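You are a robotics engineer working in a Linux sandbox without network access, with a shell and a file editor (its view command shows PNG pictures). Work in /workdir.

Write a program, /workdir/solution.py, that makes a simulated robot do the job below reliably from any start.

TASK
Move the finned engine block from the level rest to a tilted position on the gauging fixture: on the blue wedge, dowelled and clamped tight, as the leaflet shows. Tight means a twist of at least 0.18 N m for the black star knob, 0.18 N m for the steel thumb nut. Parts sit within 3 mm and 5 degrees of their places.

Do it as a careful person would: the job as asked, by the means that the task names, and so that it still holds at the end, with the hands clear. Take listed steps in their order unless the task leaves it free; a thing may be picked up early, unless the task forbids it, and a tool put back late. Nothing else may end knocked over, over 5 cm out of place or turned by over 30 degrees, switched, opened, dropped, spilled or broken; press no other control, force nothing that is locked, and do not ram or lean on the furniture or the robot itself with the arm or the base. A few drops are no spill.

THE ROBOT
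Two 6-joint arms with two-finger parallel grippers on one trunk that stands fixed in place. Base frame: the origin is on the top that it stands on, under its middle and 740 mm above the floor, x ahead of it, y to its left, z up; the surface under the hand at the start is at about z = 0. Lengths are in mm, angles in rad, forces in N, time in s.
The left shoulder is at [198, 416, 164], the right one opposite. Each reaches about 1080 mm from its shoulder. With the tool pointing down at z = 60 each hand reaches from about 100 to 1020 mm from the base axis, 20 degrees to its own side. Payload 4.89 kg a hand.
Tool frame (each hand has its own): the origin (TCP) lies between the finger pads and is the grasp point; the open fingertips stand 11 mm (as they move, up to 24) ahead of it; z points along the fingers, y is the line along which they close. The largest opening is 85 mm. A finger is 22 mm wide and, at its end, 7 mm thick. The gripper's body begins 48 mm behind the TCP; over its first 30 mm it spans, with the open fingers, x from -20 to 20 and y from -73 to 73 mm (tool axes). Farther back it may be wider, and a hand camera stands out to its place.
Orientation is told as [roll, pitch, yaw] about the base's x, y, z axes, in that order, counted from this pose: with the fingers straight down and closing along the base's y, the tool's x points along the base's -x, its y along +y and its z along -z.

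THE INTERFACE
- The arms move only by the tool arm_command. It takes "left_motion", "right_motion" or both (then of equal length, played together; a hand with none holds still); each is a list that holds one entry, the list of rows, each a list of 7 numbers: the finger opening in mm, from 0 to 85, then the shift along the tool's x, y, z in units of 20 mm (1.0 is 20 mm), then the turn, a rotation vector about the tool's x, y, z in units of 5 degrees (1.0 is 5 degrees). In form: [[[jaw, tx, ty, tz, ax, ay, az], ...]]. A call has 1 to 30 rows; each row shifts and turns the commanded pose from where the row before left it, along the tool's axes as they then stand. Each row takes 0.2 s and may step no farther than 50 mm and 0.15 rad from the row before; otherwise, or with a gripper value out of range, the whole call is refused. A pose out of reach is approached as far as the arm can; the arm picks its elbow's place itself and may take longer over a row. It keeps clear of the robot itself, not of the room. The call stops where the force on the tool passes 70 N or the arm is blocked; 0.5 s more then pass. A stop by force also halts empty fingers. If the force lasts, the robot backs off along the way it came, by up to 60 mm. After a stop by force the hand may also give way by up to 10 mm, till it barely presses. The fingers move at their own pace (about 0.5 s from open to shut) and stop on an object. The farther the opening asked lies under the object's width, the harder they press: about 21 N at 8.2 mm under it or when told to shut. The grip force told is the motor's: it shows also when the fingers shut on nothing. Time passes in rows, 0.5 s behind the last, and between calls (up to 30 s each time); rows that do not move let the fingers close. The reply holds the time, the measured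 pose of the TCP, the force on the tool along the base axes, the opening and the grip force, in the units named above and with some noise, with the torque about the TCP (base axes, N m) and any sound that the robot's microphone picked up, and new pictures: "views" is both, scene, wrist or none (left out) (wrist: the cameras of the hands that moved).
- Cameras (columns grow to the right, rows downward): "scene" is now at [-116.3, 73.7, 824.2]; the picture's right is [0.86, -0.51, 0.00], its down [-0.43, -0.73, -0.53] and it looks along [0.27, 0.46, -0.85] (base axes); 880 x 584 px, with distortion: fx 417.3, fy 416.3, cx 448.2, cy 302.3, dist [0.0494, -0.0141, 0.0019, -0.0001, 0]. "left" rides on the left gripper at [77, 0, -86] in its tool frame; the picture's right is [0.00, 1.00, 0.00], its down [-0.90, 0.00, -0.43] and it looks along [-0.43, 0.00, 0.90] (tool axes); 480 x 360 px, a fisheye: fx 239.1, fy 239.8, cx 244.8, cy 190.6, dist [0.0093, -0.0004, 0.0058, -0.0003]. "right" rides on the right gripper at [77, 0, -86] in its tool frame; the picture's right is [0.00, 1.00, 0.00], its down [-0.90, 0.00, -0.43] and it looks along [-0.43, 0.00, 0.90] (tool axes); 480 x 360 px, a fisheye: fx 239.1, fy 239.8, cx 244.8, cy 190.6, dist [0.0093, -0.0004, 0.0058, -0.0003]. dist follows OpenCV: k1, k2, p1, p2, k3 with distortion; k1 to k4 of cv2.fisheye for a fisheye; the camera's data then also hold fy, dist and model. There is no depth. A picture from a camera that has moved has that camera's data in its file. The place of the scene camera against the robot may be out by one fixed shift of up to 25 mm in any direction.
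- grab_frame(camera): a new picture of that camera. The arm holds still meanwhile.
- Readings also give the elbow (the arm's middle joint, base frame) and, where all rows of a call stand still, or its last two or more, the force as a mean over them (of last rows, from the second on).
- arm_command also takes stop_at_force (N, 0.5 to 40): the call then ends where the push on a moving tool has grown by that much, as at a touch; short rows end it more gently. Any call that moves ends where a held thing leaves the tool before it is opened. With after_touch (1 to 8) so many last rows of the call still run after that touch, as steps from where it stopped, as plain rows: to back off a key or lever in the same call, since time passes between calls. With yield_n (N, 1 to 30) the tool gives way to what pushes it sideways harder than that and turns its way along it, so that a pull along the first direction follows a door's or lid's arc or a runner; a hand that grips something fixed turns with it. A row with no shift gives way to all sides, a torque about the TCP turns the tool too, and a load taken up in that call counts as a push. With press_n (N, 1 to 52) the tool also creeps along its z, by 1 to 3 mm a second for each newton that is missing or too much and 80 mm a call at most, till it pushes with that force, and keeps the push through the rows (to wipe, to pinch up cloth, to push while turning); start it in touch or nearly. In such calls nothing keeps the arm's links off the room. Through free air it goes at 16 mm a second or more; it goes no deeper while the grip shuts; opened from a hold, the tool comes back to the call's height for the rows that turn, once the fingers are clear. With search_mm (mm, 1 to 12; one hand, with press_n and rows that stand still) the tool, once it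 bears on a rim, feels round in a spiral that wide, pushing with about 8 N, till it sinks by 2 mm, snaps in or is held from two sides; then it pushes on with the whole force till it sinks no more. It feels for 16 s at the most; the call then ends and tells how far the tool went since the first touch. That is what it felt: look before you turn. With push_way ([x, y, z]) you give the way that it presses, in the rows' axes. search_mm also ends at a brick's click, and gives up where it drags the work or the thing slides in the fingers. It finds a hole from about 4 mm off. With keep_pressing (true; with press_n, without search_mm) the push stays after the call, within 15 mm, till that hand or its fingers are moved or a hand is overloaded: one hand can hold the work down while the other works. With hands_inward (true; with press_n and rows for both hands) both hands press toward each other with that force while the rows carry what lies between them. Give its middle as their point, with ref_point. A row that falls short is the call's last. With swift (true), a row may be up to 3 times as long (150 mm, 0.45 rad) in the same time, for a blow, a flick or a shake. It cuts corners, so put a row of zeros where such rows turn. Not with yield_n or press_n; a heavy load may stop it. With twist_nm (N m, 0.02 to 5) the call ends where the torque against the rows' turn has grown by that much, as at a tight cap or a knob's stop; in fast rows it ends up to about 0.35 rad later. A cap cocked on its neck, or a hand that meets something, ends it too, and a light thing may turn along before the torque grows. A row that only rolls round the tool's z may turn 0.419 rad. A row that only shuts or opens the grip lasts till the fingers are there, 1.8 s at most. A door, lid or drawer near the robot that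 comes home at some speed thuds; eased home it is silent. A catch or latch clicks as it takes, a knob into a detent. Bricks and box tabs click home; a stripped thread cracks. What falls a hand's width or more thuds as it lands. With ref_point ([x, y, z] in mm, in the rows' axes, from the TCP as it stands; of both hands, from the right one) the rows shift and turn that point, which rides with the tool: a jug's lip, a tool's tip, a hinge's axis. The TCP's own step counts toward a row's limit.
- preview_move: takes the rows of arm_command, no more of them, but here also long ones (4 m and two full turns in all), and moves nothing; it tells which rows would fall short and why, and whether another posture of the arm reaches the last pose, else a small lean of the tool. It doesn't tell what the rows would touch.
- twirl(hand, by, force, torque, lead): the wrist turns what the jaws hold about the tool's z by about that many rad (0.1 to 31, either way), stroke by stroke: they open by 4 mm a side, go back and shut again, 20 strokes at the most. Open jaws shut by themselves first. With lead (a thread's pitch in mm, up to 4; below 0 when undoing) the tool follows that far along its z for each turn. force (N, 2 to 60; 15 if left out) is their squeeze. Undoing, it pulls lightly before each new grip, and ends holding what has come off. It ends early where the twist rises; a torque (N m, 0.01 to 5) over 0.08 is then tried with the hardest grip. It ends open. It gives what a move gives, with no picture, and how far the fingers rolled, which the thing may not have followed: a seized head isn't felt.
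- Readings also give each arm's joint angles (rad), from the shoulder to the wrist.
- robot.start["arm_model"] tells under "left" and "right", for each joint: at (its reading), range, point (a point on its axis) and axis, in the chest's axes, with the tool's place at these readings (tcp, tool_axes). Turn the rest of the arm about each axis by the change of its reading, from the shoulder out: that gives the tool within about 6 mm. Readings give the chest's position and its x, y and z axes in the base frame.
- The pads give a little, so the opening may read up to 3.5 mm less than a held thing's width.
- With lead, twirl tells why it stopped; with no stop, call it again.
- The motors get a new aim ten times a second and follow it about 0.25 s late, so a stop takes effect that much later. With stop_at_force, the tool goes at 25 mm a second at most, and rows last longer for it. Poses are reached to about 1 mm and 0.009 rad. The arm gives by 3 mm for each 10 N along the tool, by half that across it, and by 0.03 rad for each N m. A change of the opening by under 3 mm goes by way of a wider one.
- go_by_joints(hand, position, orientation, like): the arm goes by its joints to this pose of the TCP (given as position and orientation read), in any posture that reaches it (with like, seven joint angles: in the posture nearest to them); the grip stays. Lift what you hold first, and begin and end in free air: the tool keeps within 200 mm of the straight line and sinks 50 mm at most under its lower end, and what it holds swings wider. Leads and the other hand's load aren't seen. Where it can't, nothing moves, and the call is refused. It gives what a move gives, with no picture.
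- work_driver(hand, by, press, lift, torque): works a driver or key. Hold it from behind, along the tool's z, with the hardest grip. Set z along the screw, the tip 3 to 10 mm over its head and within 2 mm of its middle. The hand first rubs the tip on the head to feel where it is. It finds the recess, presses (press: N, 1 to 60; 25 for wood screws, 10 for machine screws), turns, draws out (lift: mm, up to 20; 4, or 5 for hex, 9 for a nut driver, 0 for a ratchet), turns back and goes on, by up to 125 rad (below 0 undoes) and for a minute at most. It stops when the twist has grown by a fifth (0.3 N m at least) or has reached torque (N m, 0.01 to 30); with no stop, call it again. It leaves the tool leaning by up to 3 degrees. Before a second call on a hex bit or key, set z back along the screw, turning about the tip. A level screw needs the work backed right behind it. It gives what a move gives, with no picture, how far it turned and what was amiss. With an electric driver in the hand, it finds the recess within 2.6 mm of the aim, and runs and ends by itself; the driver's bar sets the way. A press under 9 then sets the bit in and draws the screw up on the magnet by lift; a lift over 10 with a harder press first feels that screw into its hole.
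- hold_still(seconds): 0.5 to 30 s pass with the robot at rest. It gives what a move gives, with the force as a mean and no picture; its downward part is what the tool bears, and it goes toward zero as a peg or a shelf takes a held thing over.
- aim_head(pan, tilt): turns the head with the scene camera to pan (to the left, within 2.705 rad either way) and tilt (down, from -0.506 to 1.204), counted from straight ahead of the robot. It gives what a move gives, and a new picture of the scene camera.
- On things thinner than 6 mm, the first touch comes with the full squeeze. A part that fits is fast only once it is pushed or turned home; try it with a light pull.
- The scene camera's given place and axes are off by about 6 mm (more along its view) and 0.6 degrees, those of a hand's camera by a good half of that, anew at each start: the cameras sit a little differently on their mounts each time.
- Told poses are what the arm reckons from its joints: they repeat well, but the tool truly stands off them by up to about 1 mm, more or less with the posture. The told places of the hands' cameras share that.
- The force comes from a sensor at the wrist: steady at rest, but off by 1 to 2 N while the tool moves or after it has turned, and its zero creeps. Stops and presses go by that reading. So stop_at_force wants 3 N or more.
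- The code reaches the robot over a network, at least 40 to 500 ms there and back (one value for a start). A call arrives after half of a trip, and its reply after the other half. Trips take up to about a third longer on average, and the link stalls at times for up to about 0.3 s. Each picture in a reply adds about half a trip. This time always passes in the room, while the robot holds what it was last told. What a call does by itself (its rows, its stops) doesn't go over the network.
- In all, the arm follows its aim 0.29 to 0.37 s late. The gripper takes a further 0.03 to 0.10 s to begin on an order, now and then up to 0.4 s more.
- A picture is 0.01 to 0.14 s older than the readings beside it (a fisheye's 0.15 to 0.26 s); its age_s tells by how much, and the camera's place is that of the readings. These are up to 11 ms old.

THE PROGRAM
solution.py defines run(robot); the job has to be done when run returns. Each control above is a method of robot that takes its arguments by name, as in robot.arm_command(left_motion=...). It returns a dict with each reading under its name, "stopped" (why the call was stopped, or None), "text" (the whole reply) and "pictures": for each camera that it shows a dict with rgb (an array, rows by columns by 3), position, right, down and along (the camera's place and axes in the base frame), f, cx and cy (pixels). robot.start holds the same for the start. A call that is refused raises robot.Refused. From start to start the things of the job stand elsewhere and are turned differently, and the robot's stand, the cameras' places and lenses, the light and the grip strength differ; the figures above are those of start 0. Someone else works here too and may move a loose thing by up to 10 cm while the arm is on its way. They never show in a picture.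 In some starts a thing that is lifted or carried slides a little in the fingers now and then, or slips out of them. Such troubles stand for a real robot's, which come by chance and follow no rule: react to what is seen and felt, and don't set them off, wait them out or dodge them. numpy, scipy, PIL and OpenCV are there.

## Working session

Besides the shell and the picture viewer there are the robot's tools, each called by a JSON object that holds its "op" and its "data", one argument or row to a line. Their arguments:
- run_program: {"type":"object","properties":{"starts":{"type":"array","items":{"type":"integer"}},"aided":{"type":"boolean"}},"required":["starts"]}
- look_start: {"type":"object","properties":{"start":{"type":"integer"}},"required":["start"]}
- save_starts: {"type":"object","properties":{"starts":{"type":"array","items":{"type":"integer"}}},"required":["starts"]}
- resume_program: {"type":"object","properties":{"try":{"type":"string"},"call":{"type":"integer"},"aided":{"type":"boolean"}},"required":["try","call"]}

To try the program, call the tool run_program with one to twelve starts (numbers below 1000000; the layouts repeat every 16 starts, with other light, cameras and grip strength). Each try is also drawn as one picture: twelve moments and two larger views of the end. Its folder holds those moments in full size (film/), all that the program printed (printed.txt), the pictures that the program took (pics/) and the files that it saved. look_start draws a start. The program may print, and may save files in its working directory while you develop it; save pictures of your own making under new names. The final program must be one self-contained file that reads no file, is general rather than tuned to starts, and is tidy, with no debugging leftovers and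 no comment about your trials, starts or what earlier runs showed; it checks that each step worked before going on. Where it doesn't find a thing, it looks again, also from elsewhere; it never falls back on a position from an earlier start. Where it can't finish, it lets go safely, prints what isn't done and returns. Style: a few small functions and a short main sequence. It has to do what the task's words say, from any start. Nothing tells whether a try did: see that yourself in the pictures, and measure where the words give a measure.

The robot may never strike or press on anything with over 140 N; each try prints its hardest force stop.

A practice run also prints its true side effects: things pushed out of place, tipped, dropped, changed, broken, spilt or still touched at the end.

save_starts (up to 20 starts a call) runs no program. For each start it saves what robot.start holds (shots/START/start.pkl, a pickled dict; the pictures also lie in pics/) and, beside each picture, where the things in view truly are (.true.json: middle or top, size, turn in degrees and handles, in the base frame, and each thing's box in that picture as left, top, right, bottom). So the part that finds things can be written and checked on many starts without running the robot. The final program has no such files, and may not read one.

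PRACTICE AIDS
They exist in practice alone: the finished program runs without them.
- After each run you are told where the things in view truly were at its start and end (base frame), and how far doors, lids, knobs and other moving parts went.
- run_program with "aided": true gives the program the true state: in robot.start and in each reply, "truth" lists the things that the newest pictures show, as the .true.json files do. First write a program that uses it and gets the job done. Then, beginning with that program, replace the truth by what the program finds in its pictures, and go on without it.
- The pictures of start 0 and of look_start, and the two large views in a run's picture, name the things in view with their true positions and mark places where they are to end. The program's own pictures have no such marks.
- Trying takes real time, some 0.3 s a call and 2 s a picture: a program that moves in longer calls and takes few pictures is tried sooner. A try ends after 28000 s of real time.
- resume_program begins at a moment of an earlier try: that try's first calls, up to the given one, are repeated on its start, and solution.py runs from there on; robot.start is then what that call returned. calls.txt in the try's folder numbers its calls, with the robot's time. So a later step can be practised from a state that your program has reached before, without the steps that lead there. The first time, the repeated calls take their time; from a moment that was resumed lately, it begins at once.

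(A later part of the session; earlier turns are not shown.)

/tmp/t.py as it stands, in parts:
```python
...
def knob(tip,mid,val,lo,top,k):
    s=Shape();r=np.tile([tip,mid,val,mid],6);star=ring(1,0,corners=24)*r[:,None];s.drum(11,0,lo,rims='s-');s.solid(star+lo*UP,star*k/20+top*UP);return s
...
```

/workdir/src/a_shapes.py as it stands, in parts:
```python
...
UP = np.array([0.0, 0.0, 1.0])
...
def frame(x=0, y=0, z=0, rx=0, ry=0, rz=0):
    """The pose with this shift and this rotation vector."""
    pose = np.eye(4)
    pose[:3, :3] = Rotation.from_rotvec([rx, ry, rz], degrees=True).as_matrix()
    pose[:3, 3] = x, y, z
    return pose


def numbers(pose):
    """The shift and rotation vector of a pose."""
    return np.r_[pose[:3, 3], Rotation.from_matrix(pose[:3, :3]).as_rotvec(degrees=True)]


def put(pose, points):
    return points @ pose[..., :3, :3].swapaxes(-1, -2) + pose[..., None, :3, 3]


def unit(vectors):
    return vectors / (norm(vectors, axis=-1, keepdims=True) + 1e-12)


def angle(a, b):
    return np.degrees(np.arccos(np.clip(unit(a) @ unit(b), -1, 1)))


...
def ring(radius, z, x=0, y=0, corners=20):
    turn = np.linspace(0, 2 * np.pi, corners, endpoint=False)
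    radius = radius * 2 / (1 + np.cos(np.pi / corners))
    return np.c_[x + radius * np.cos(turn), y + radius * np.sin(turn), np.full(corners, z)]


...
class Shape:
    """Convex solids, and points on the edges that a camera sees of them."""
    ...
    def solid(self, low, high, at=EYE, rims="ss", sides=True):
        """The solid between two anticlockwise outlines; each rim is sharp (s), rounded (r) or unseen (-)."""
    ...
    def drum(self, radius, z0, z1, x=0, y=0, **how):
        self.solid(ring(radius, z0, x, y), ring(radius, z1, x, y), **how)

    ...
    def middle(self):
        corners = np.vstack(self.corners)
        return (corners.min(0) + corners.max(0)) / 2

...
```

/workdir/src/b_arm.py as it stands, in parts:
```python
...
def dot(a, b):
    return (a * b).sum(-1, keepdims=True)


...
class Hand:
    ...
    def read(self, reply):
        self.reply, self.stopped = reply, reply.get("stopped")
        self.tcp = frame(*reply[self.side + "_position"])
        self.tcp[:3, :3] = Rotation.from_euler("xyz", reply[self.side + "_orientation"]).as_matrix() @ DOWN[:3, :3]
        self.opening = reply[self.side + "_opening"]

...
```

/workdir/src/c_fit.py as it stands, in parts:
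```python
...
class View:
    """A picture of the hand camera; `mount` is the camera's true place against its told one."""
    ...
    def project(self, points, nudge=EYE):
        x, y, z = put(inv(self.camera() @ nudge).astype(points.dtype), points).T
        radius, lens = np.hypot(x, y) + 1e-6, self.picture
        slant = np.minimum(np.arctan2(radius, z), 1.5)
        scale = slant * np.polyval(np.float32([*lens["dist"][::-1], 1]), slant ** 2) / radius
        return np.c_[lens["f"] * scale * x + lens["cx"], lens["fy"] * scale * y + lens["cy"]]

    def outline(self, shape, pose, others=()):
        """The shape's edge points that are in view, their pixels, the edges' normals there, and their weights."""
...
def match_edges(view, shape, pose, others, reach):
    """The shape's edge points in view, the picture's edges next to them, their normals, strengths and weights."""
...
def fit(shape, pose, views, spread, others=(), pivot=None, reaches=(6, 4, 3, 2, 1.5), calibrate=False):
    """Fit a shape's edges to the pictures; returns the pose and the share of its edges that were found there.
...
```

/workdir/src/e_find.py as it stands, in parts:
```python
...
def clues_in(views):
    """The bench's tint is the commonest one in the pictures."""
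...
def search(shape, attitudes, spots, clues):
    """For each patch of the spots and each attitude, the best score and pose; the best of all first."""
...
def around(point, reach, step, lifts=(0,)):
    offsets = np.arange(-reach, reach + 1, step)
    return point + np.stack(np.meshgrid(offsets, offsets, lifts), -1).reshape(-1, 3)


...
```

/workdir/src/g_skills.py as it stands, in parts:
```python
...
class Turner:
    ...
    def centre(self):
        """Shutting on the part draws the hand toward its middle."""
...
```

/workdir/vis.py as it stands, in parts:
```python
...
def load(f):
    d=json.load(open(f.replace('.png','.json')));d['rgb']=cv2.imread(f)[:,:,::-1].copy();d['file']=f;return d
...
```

View /workdir/pics/m.png

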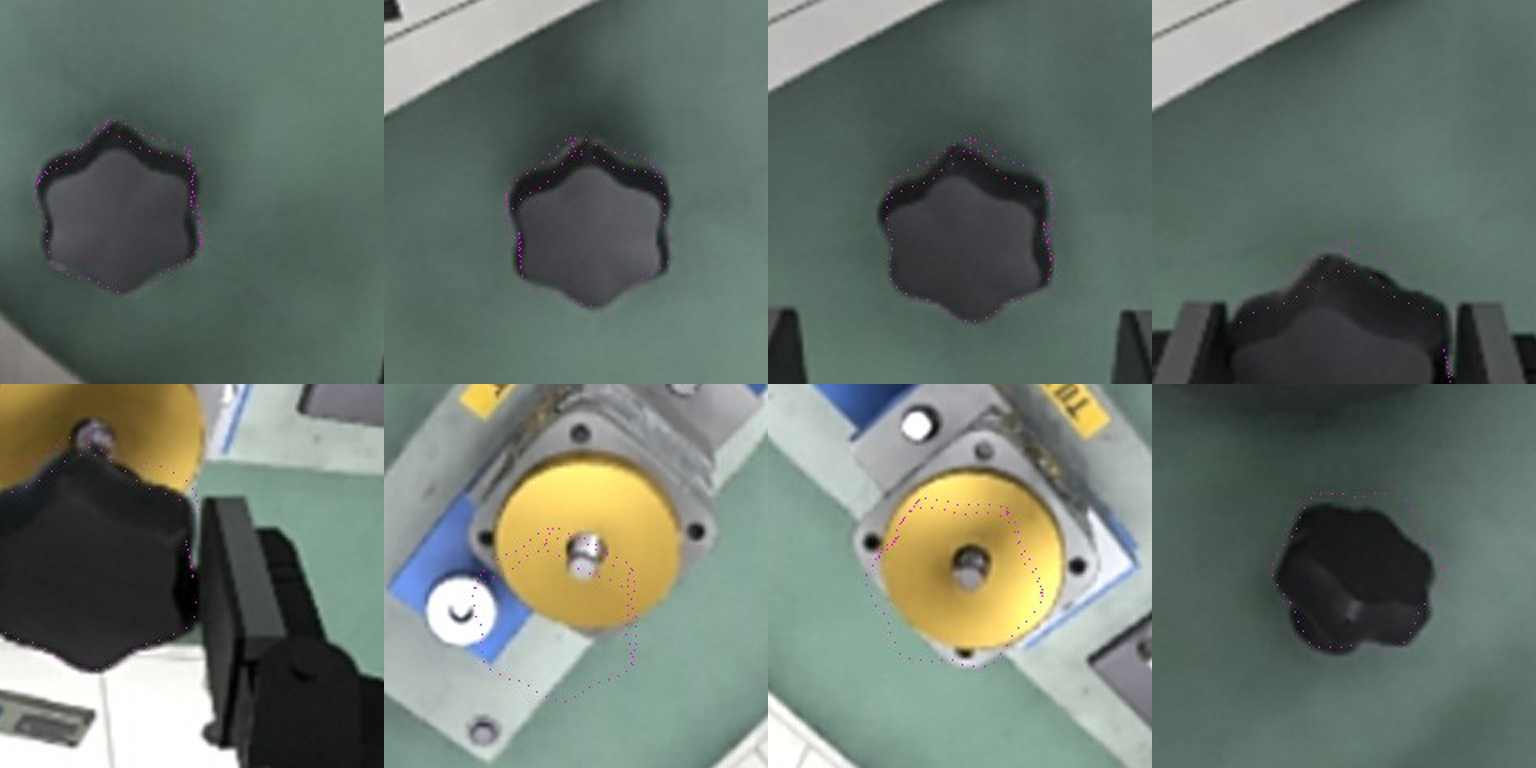

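```bash
cd /workdir; ls runs/035_start2/pics | head -5; ls runs/035_start2/pics | wc -l; ls runs/035_start2; sed -n 240,300p runs/035_start2/calls.txt | cut -c1-150; cat exp/data.py exp/truth.py | head -80
```

```text
000_left.json
000_left.png
000_right.json
000_right.png
000_scene.json
386
calls.txt
film
film.png
log.txt
pics
printed.txt
solution.py
v001_inspect_wedge.jpg
v002_inspect_wedge.jpg
v003_take_wedge.jpg
v004_hold_wedge.jpg
v005_hold_wedge.jpg
v006_inspect_wedge.jpg
v007_inspect_wedge.jpg
v008_inspect_nut.jpg
v009_inspect_nut.jpg
v010_take_nut.jpg
v011_hold_nut.jpg
v012_hold_nut.jpg
v013_inspect_nut.jpg
v014_inspect_nut.jpg
v015_inspect_nut.jpg
v016_inspect_nut.jpg
v017_inspect_dowel.jpg
v018_inspect_dowel.jpg
v019_take_dowel.jpg
v020_hold_dowel.jpg
v021_hold_dowel.jpg
v022_hold_dowel.jpg
v023_inspect_dowel.jpg
v024_inspect_dowel.jpg
v025_inspect_dowel.jpg
v026_inspect_dowel.jpg
v027_take_dowel.jpg
v028_hold_dowel.jpg
v029_hold_dowel.jpg
v030_hold_dowel.jpg
v031_inspect_dowel.jpg
v032_inspect_dowel.jpg
v033_inspect_block.jpg
v034_inspect_block.jpg
v035_take_block.jpg
v036_hold_block.jpg
v037_hold_block.jpg
v038_inspect_block.jpg
v039_inspect_block.jpg
v040_inspect_disc.jpg
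v041_inspect_disc.jpg
v042_take_disc.jpg
v043_hold_disc.jpg
v044_hold_disc.jpg
v045_inspect_disc.jpg
v046_inspect_disc.jpg
v047_inspect_knob.jpg
v048_inspect_knob.jpg
v049_take_knob.jpg
v050_hold_knob.jpg
v051_hold_knob.jpg
v052_inspect_knob.jpg
v053_inspect_knob.jpg
v054_inspect_knob.jpg
v055_inspect_knob.jpg
v056_take_knob.jpg
v057_hold_knob.jpg
v058_hold_knob.jpg
v059_hold_knob.jpg
v060_hold_knob.jpg
v061_hold_knob.jpg
v062_hold_knob.jpg
v063_hold_knob.jpg
v064_inspect_knob.jpg
v065_inspect_knob.jpg
v066_take_knob.jpg
v067_hold_knob.jpg
v068_hold_knob.jpg
v069_hold_knob.jpg
v070_hold_knob.jpg
v071_hold_knob.jpg
v072_hold_knob.jpg
v073_inspect_knob.jpg
v074_inspect_knob.jpg
v075_inspect_knob.jpg
v076_inspect_knob.jpg
v077_take_knob.jpg
v078_hold_knob.jpg
v079_hold_knob.jpg
v080_hold_knob.jpg
v081_hold_knob.jpg
v082_inspect_knob.jpg
v083_inspect_knob.jpg
v084_inspect_knob.jpg
v085_inspect_knob.jpg
v086_inspect_knob.jpg
v087_inspect_knob.jpg
v088_inspect_knob.jpg
v089_inspect_knob.jpg
v090_take_knob.jpg
v091_inspect_knob.jpg
v092_inspect_knob.jpg
v093_take_knob.jpg
v094_inspect_knob.jpg
v095_inspect_knob.jpg
v096_take_knob.jpg
v097_inspect_knob.jpg
v098_inspect_knob.jpg
v099_inspect_knob.jpg
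v100_inspect_knob.jpg
240 528.0 s grab_frame
241 532.2 s arm_command
242 532.3 s grab_frame
243 538.5 s arm_command
244 538.6 s grab_frame
245 541.6 s arm_command
246 543.0 s arm_command
247 543.0 s grab_frame
248 545.9 s arm_command
249 546.9 s arm_command
250 548.8 s arm_command
251 550.9 s arm_command
252 551.0 s grab_frame
253 556.3 s arm_command
254 556.3 s grab_frame
255 558.0 s arm_command
256 559.0 s arm_command
257 560.5 s arm_command
258 561.8 s arm_command
259 563.8 s arm_command
260 565.2 s arm_command
261 568.1 s arm_command
262 569.2 s arm_command
263 569.3 s grab_frame
264 573.2 s arm_command
265 573.3 s grab_frame
266 576.7 s arm_command
267 582.1 s arm_command
268 582.2 s grab_frame
269 584.8 s arm_command
270 584.9 s grab_frame
271 587.4 s arm_command
272 587.5 s grab_frame
273 589.7 s arm_command
274 589.8 s grab_frame
275 592.6 s arm_command
276 592.7 s grab_frame
277 595.0 s arm_command
278 595.1 s grab_frame
279 597.3 s arm_command
280 597.4 s grab_frame
281 599.7 s arm_command
282 599.8 s grab_frame
283 602.2 s arm_command
284 602.3 s grab_frame
285 614.8 s arm_command
286 614.9 s grab_frame
287 618.8 s arm_command
288 618.9 s grab_frame
289 621.7 s arm_command
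290 625.1 s arm_command
291 625.2 s grab_frame
292 628.1 s arm_command
293 629.1 s arm_command
294 630.9 s arm_command
295 633.1 s arm_command
296 633.2 s grab_frame
297 637.5 s arm_command
298 637.6 s grab_frame
299 639.3 s arm_command
300 640.3 s arm_command
"loader for survey runs"
RUNS={int(d.split('start')[1]):d for d in sorted(glob.glob('/workdir/runs/03[013]_start*')) if d[-2:] not in('24','88')}
def data(s):
    d=RUNS[s];J=json.load(open(d+'/views.json'));F=sorted(glob.glob(d+'/pics/*_left.png'))[1:];V={}
    for j,f in zip(J,F):
        p=json.load(open(f.replace('.png','.json')));p['rgb']=cv2.imread(f)[:,:,::-1].copy();assert np.allclose(p['position'],j['position'])
        hh=mk(joints_for(np.array(j['tcp'])));v=View(p,np.array(j['tcp']),j['opening'],np.vstack([a.balls() for a in hh]));v.file=f;v.truth=j['truth'];V.setdefault(j['tag'].split()[-1],[]).append(v)
    return V
def fx_of(s):
    c=truth_of(s)['blue'][0][0];return frame(c[0]+25,c[1]+373,rz=-90)
"truth of the 16 layouts as poses (offline only); needs src a"
import json
def truth_of(s):
    seen={}
    for c in ['scene','left','right']:
        for t in json.load(open(f'/workdir/shots/{s%16}/pics/000_{c}.true.json'))['things']: seen[(t['name'],tuple(t['centre']))]=t
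    out={}
    for (n,c),t in sorted(seen.items()): out.setdefault(n.split()[-1] if 'wedge' not in n else n.split()[0],[]).append((np.array(c),t.get('yaw',0),t.get('tilt',0)))
    return out

import glob
_t=truth_of
def truth_of(s):
    T=_t(s)
    for f in glob.glob('/workdir/runs/03[013]_start%d/views.json'%(s%16+16))*(s%16!=8):
        seen={(t['name'],tuple(t['centre'])):t for v in json.load(open(f))[:9] for t in v['truth']}
        new={}
        for (n,c),t in sorted(seen.items()): new.setdefault(n.split()[-1] if 'wedge' not in n else n.split()[0],[]).append((np.array(c),t.get('yaw',0),t.get('tilt',0)))
        T.update(new)
    return T
```

```bash
cd /workdir; cat > /tmp/crop.py <<'E'
import cv2,glob,numpy as np,sys,json
run=sys.argv[1]; ids=[int(a) for a in sys.argv[2:]]
P=sorted(glob.glob(run+'/pics/*_left.png')); S=[cv2.resize(cv2.imread(p),(48,36),interpolation=cv2.INTER_AREA).astype(int) for p in P]
out=[]
for i in ids:
    f=glob.glob(run+'/v%03d_*.jpg'%i)[0]
    im=cv2.imread(f); s=cv2.resize(im,(48,36),interpolation=cv2.INTER_AREA).astype(int)
    k=int(np.argmin([abs(s-x).sum() for x in S])); print(i,P[k])
    m=(im[...,0].astype(int)-im[...,1]>50)&(im[...,2].astype(int)-im[...,1]>50)
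    ys,xs=np.nonzero(m); cx,cy=(int(np.median(xs))//2,int(np.median(ys))//2) if len(xs) else (240,180)
    raw=cv2.copyMakeBorder(cv2.imread(P[k]),60,60,60,60,0)[cy:cy+120,cx:cx+120]
    raw=(255*(raw/255.)**.55).astype(np.uint8)
    out.append(cv2.resize(raw,None,fx=3.2,fy=3.2,interpolation=cv2.INTER_CUBIC))
while len(out)%4: out.append(0*out[0])
cv2.imwrite('/workdir/pics/m.png',np.vstack([np.hstack(out[i:i+4]) for i in range(0,len(out),4)]))
E
python3 /tmp/crop.py runs/035_start2 47 48 50 54 55 56 57 58 64 65 66 68
```

```text
47 runs/035_start2/pics/280_left.png
48 runs/035_start2/pics/282_left.png
50 runs/035_start2/pics/291_left.png
54 runs/035_start2/pics/327_left.png
55 runs/035_start2/pics/329_left.png
56 runs/035_start2/pics/332_left.png
57 runs/035_start2/pics/337_left.png
58 runs/035_start2/pics/339_left.png
64 runs/035_start2/pics/372_left.png
65 runs/035_start2/pics/374_left.png
66 runs/035_start2/pics/377_left.png
68 runs/035_start2/pics/384_left.png
```

View /workdir/pics/m.png

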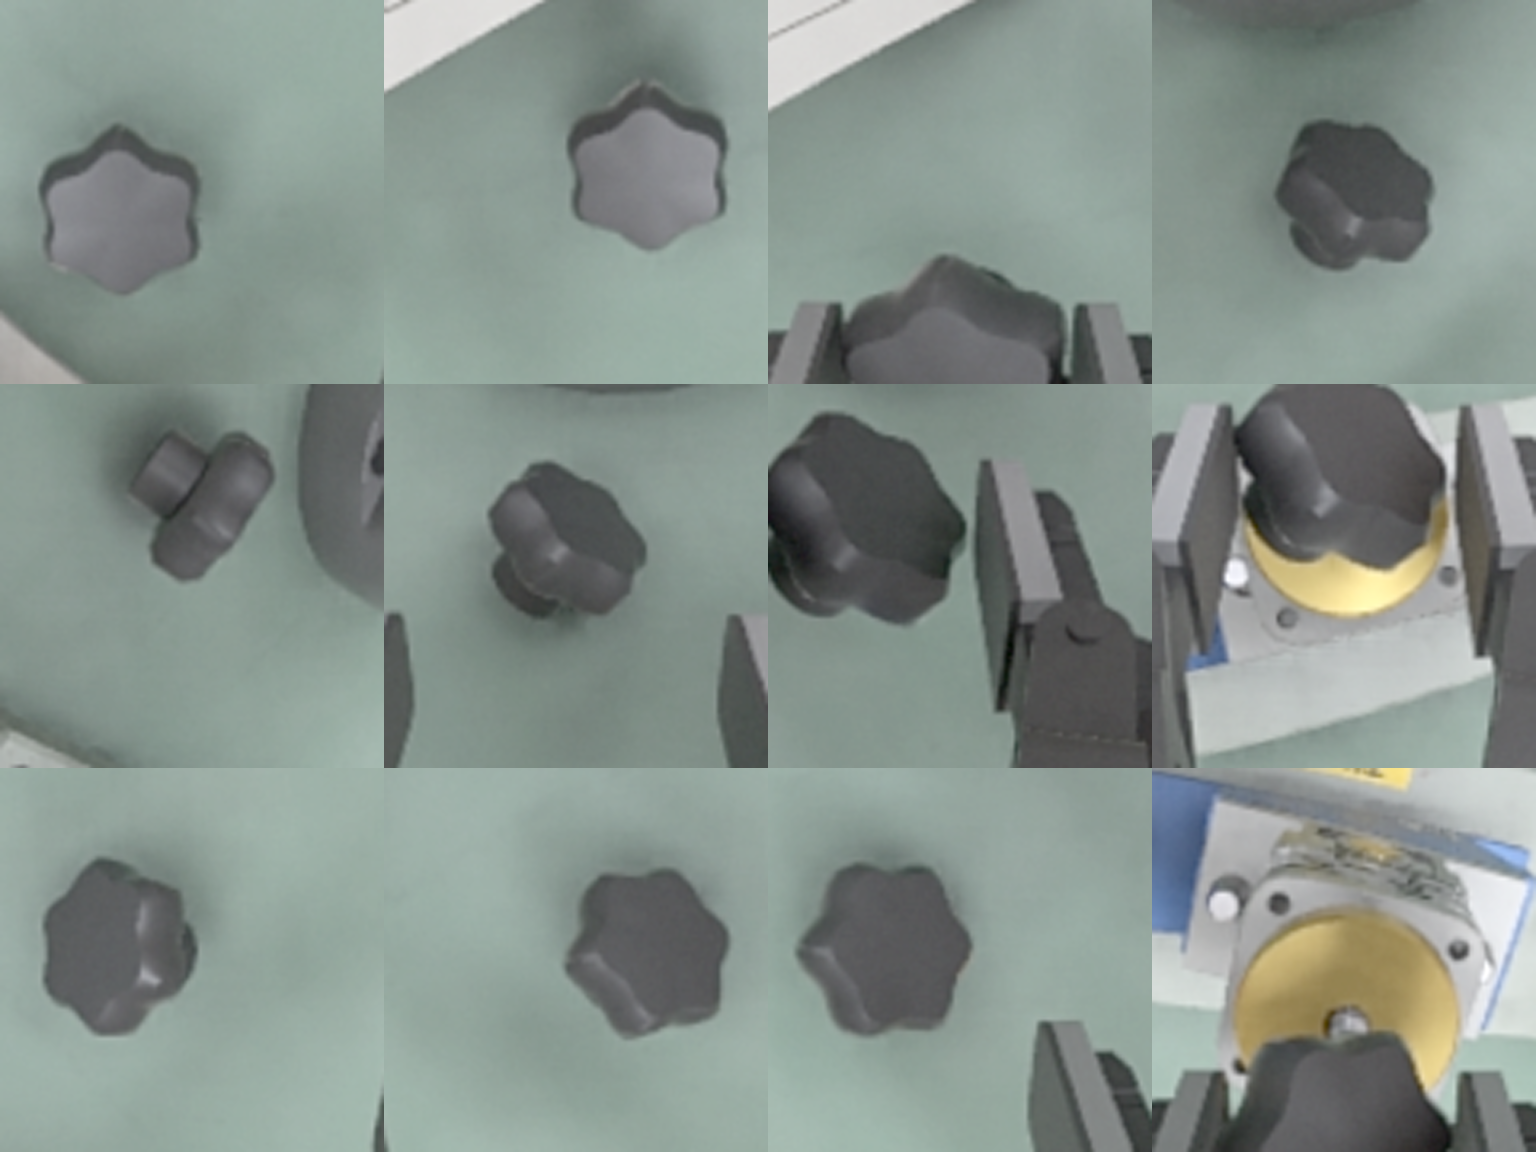

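```bash
cd /workdir; cat > exp/base.py <<'E'
"offline: loads src + debug stubs; view_of(file, opening)"
import glob, json, pickle, sys
for _f in sorted(glob.glob('/workdir/src/*.py')): exec(compile(open(_f).read(), _f, 'exec'))
np.set_printoptions(suppress=True, precision=2, linewidth=220)
def log(*a): print(*a)
def now(h): return ''
def said(h): return ''
def show(*a): pass
def keep(*a): pass
def told(kind, pose): return np.r_[centre(kind.shape, pose), np.degrees(np.arctan2(pose[1, 0], pose[0, 0])), angle(pose[:3, 2], UP)].round(1)
CAM = frame(77, 0, -86); CAM[:3, :3] = Rotation.from_matrix(np.transpose([[0, 1, 0], [-.9, 0, -.43], [-.43, 0, .9]])).as_matrix()
def view_of(f, opening=85):
    p = json.load(open(f.replace('.png', '.json'))); p['rgb'] = cv2.imread(f)[:, :, ::-1].copy()
    t = frame(*p['position']); t[:3, :3] = Rotation.from_matrix(np.transpose([p[k] for k in ("right", "down", "along")])).as_matrix()
    return View(p, t @ inv(CAM), opening, np.zeros((0, 4)))
def overlay(v, shape, pose, size=120, zoom=3.2, others=(), gamma=.6):
    c = v.project(centre(shape, pose)[None])[0].round().astype(int); h = size // 2
    raw = cv2.copyMakeBorder(v.picture['rgb'], 400, 400, 400, 400, 0)[c[1] + 400 - h:c[1] + 400 + h, c[0] + 400 - h:c[0] + 400 + h]
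    im = cv2.resize((255 * (raw / 255.) ** gamma).astype(np.uint8), None, fx=zoom, fy=zoom, interpolation=cv2.INTER_CUBIC)
    for q in v.outline(shape, pose, others)[1]: cv2.circle(im, tuple(((q - c + h + .5) * zoom - .5).round().astype(int)), 1, (255, 0, 255), -1)
    return im[:, :, ::-1]
def montage(ims, n=4):
    ims = list(ims)
    while len(ims) % n: ims.append(0 * ims[0])
    cv2.imwrite('/workdir/pics/m.png', np.vstack([np.hstack(ims[i:i + n]) for i in range(0, len(ims), n)]))
E
cat > /tmp/knob.py <<'E'
exec(open('/workdir/exp/base.py').read())
View.mount = frame(3.44,3.08,0.8,0.14,-0.13,-0.11)
R='/workdir/runs/035_start2/pics/%d_left.png'
G=[[view_of(R%280),view_of(R%282),view_of(R%286,53)] if 0 else [view_of(R%280),view_of(R%282)],[view_of(R%327),view_of(R%329),view_of(R%332,53)],[view_of(R%372),view_of(R%374),view_of(R%377,53)]]
def make(p):
    rb,z1,z2,z3,Rm,a,b,s1,s3=p
    sh=Shape(); t=np.arange(36)*np.pi/3
    star=ring(1,0,corners=36)*(Rm+a*np.cos(t)+b*np.cos(2*t))[:,None]
    sh.drum(rb,0,z1,rims='s-')
    sh.solid(star*s1+z1*UP,star+z2*UP,rims='sr')
    sh.solid(star+z2*UP,star*s3+z3*UP,rims='-s')
    return sh
p=np.array([10,14,20,26.5,18.3,1.6,.2,.92,.92]); sh=make(p)
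poses=[]
for g,c in zip(G,([506,747,13],[151,341,16],None)):
    if c is None:
        # triangulate the crop centres
        c=[196,566,16]
        A=[];B=[]
        for v in g:
            d=v.image.mean(2)<np.log(70); d&=v.free>0; d=cv2.erode(np.uint8(d),np.ones((15,15))); n,l,s,ce=cv2.connectedComponentsWithStats(d); k=1+np.argmin([abs(x[4]-900) for x in s[1:]])
            pts=np.array(np.meshgrid(np.arange(100,500,1.),np.arange(300,700,1.),16)).reshape(3,-1).T
            B.append(pts[norm(v.project(pts)-ce[k],axis=1).argmin()])
        print(B); c=np.median(B,0)
    cl=clues_in(g); best=[]
    att=[frame(rz=y)@frame(ry=t)@frame(rz=s)@frame(*-sh.middle()) for t in ((0,) if c[2]==13 else (45,55,65)) for y in range(0,360 if t else 1,15) for s in (0,15,30,45)]
    r=search(sh,att,around(np.array(c,float),8,2,(-2,0,2)),cl)
    f=max((fit(sh,x[1],g,(3,3,3,5,5,5)) for x in r[:10]),key=lambda o:o[1]); print(r[0][0],f[1],centre(sh,f[0]),angle(f[0][:3,2],UP)); poses.append(f[0])
pickle.dump(poses,open('/tmp/kp.pkl','wb'))
montage([overlay(v,sh,P) for g,P in zip(G,poses) for v in g])
E
python3 /tmp/knob.py
```

```text
0.642397886977492 0.772236345539757 [504.89 746.71  13.54] 4.773695830903464
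0.4150390973229648 0.5738998667292428 [151.5  335.12  15.36] 55.0490579482379
[array([491., 699.,  16.]), array([485., 699.,  16.]), array([488., 699.,  16.])]
0.19284988507637552 0.33282059391089897 [492.21 701.65  14.27] 65.8631603504294
```

View /workdir/pics/m.png

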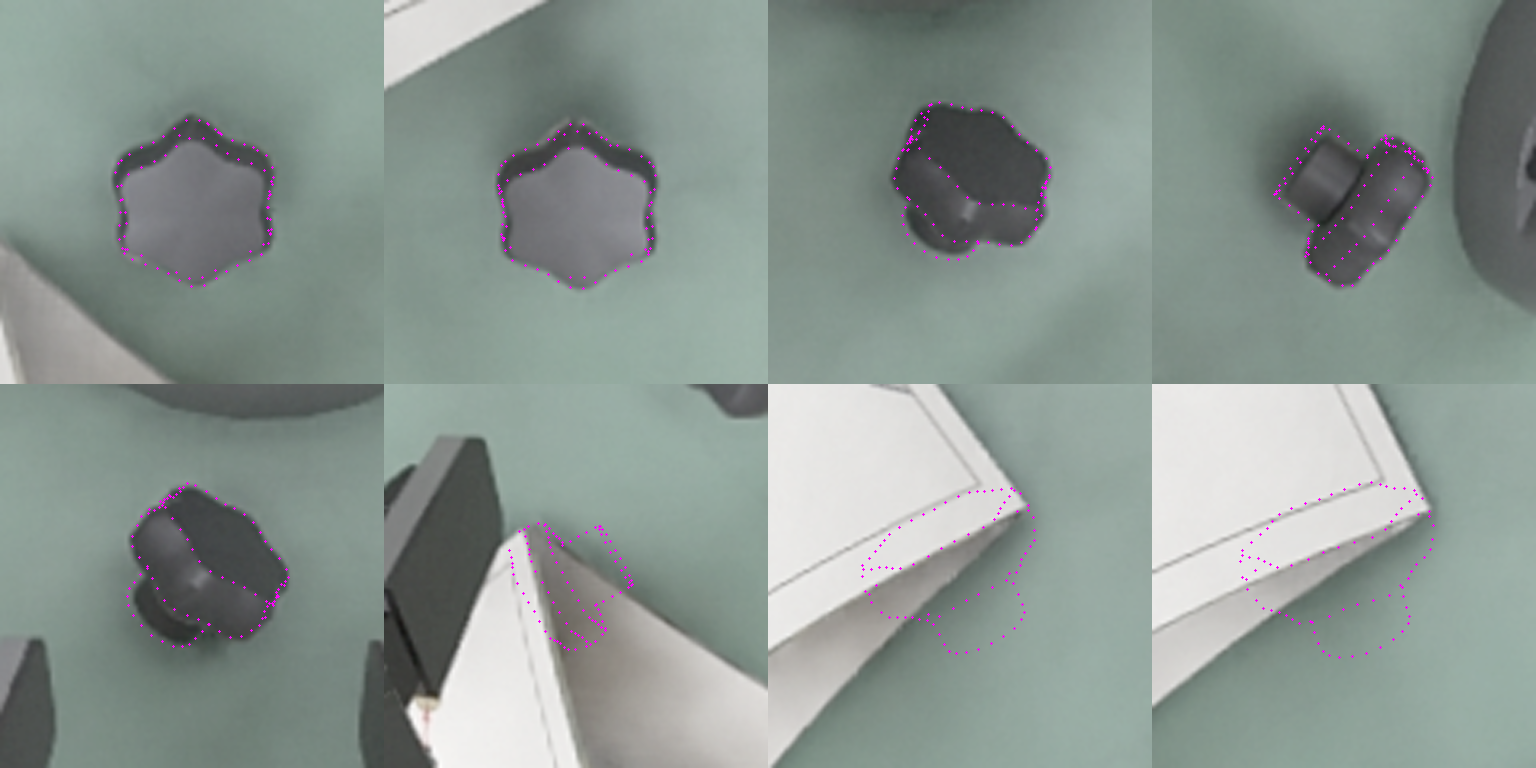

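```bash
cd /workdir; grep -n "inspect star\|found star" runs/035_start2/log.txt | cut -c1-100; cat > /tmp/knob2.py <<'E'
src=open('/tmp/knob.py').read()
exec(src.split("p=np.array([10")[0])
import re
L=[l for l in open('/workdir/runs/035_start2/log.txt') if l.startswith('inspect star')]
c3=[float(x) for x in re.search(r'\[(.*?)\]',L[4]).group(1).split()][:2]+[16]
p=np.array([9,14,20,26,18.5,1.5,.2,.93,.93]); sh=make(p)
poses=pickle.load(open('/tmp/kp.pkl','rb'))
cl=clues_in(G[2])
att=[frame(rz=y)@frame(ry=t)@frame(rz=s)@frame(*-sh.middle()) for t in (45,55) for y in range(0,360,15) for s in (0,15,30,45)]
r=search(sh,att,around(np.array(c3,float),10,2,(-2,0,2)),cl)
f=max((fit(sh,x[1],G[2],(3,3,3,5,5,5)) for x in r[:10]),key=lambda o:o[1]); print(f[1],centre(sh,f[0]),angle(f[0][:3,2],UP)); poses[2]=f[0]
poses[0]=frame(504.9,746.7,0,rz=numbers(poses[0])[5])
from scipy.optimize import least_squares
from scipy.spatial import cKDTree
for it in range(6):
    sh=make(p)
    M=[[match_edges(v,sh,P,(),3 if it<3 else 2) for v in g] for g,P in zip(G,poses)]
    def res(x):
        s=make(x[:9]); out=[]
        for k,(g,P) in enumerate(zip(G,poses)):
            d=x[9+6*k:15+6*k]*([1,1,.02,.01,.01,1] if k==0 else 1); Q=P@frame(*d)
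            for v,m in zip(g,M[k]):
                idx=cKDTree(sh.edges[:,:3]).query(m[0])[1]
                pts=s.edges[idx,:3] if len(s.edges)==len(sh.edges) else None
                out.append(dot(v.project(put(Q,pts))-m[1],m[2])[:,0]*np.sqrt(m[3]))
        return np.r_[np.concatenate(out),.05*x[9:],(x[:9]-p)*[.3,.3,.3,.3,.3,.3,.3,5,5]]
    # fixed point counts
    Shape.edge=(lambda self,a,b,normal,other,sharp:setattr(self,'edges',np.vstack([self.edges,np.r_[(a+b)/2,unit(b-a),normal,other,sharp,norm(b-a)/3][None]])))
    sh=make(p); M=[[match_edges(v,sh,P,(),3 if it<3 else 2) for v in g] for g,P in zip(G,poses)]
    r=least_squares(res,np.r_[p,np.zeros(18)],loss='cauchy',f_scale=.5,max_nfev=8,diff_step=None)
    p=r.x[:9]; poses=[P@frame(*r.x[9+6*k:15+6*k]*([1,1,.02,.01,.01,1] if k==0 else 1)) for k,P in enumerate(poses)]
    print(p,r.cost,[(centre(sh,P).round(1),angle(P[:3,2],UP).round(1)) for P in poses])
sh=make(p)
montage([overlay(v,sh,P) for g,P in zip(G,poses) for v in g])
E
time python3 /tmp/knob2.py
```

```text
21:  found star knob 0.69 3 [506.1 745.8  11.5  20.3   7.8]
167:inspect star knob 0.52 [506.4 747.1  11.1  20.3   7.8] seat [-221.93  221.68 -235.1   -15.38  -2
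181:inspect star knob 0.25 [284.6 446.5 163.4  12.8  19.9] seat [  4.68  -0.46   9.46   2.37  -3.78 
194:  found star knob 0.61 3 [153.7 337.4  17.8 105.   68. ]
197:inspect star knob 0.37 [150.8 341.1  13.7  40.    0. ] seat [ 159.48 -134.88  -94.74  -22.51  -1
228:inspect star knob 0.40 [480.9 799.3   7.9  60.3   8.9] seat [-270.49  196.29 -255.97  -21.16  -1
257:inspect star knob 0.30 [482.1 789.4   6.3  60.1   8.5] seat [-259.49  197.3  -253.75  -28.07  -1
266:  found star knob 0.60 3 [478.8 786.1  13.3  20.    0. ]
269:inspect star knob 0.41 [481.2 788.8   9.7  19.7  10.5] seat [-262.42  196.51 -251.13   -7.38  -1
291:inspect star knob 0.19 [285.9 447.7 163.4  13.2  19.9] seat [  3.49   0.57   9.02   1.76  -2.64 
304:  found star knob 0.56 3 [204.5 555.5  14.2 118.2  60. ]
307:inspect star knob 0.42 [204.1 555.7  14.1 118.2  60. ] seat [ -34.37  -78.13 -157.    102.32    
320:  found star knob 0.61 3 [205.1 555.7  15.3 116.9  57.4]
323:inspect star knob 0.41 [206.3 556.4  15.3 116.9  57.4] seat [ -36.72  -73.54 -157.2    92.75   1
336:  found star knob 0.60 3 [205.7 556.6  17.7 120.   68. ]
339:inspect star knob 0.45 [202.3 563.5  13.5   0.    0. ] seat [ -49.72  -83.87 -170.45  -15.6   -1
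356:  found star knob 0.60 3 [197.8 558.   17.6  60.2  68. ]
359:inspect star knob 0.47 [199.5 566.6  13.7   0.    0. ] seat [ -52.69  -86.67 -171.37  -15.6   -1
376:  found star knob 0.60 3 [196.9 560.8  17.3  60.2  68. ]
379:inspect star knob 0.46 [198.8 568.6  13.7  -0.    0. ] seat [ -54.57  -87.39 -172.07  -15.6   -1
396:  found star knob 0.64 3 [196.  567.    9.9  -0.5  13.8]
399:inspect star knob 0.47 [197.7 564.4   7.6  -0.   22.4] seat [ -44.01  -88.96 -173.63  -34.85  -3
412:  found star knob 0.46 3 [ 196.2  564.9   13.7 -180.   180. ]
415:inspect star knob 0.35 [199.  565.6  13.6 180.  180. ] seat [ -60.95  -87.19 -145.43 -116.61  11
0.6875397003195322 [483.55 798.1   15.36] 57.12243101703121
[ 9.21 12.61 20.28 25.37 18.61  1.79  0.13  0.91  0.89] 75.78302607128558 [(array([504.9, 747.1,  15.5]), np.float64(0.0)), (array([151.6, 335.9,  15.7]), np.float64(54.2)), (array([482.7, 798.5,  15.6]), np.float64(55.3))]
[ 9.52 11.87 21.3  25.11 18.31  1.73  0.21  0.92  0.88] 66.76704954756411 [(array([505. , 747.2,  15.1]), np.float64(0.0)), (array([151.5, 335.9,  16. ]), np.float64(53.4)), (array([482.3, 798.6,  16.1]), np.float64(54.4))]
[ 9.49 11.79 21.92 25.22 18.2   1.74  0.26  0.92  0.89] 66.97559548943667 [(array([505. , 747.1,  14.8]), np.float64(0.0)), (array([151.5, 335.7,  16. ]), np.float64(53.2)), (array([482.4, 798.7,  15.8]), np.float64(53.8))]
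[ 9.43 11.98 22.14 25.28 18.15  1.77  0.22  0.93  0.89] 58.83352343691065 [(array([505. , 747.2,  14.7]), np.float64(0.0)), (array([151.5, 335.7,  16.1]), np.float64(53.1)), (array([482.4, 798.7,  15.8]), np.float64(53.6))]
[ 9.46 11.95 22.2  25.27 18.14  1.77  0.22  0.93  0.88] 57.676483600939356 [(array([505. , 747.2,  14.7]), np.float64(0.0)), (array([151.5, 335.8,  16.1]), np.float64(53.1)), (array([482.4, 798.7,  15.8]), np.float64(53.6))]
[ 9.45 12.06 22.22 25.29 18.15  1.77  0.2   0.93  0.88] 58.09947134042717 [(array([505. , 747.2,  14.7]), np.float64(0.0)), (array([151.5, 335.8,  16.1]), np.float64(53.1)), (array([482.4, 798.7,  15.8]), np.float64(53.6))]
real	0m8.330s
user	0m13.012s
sys	0m0.108s
```

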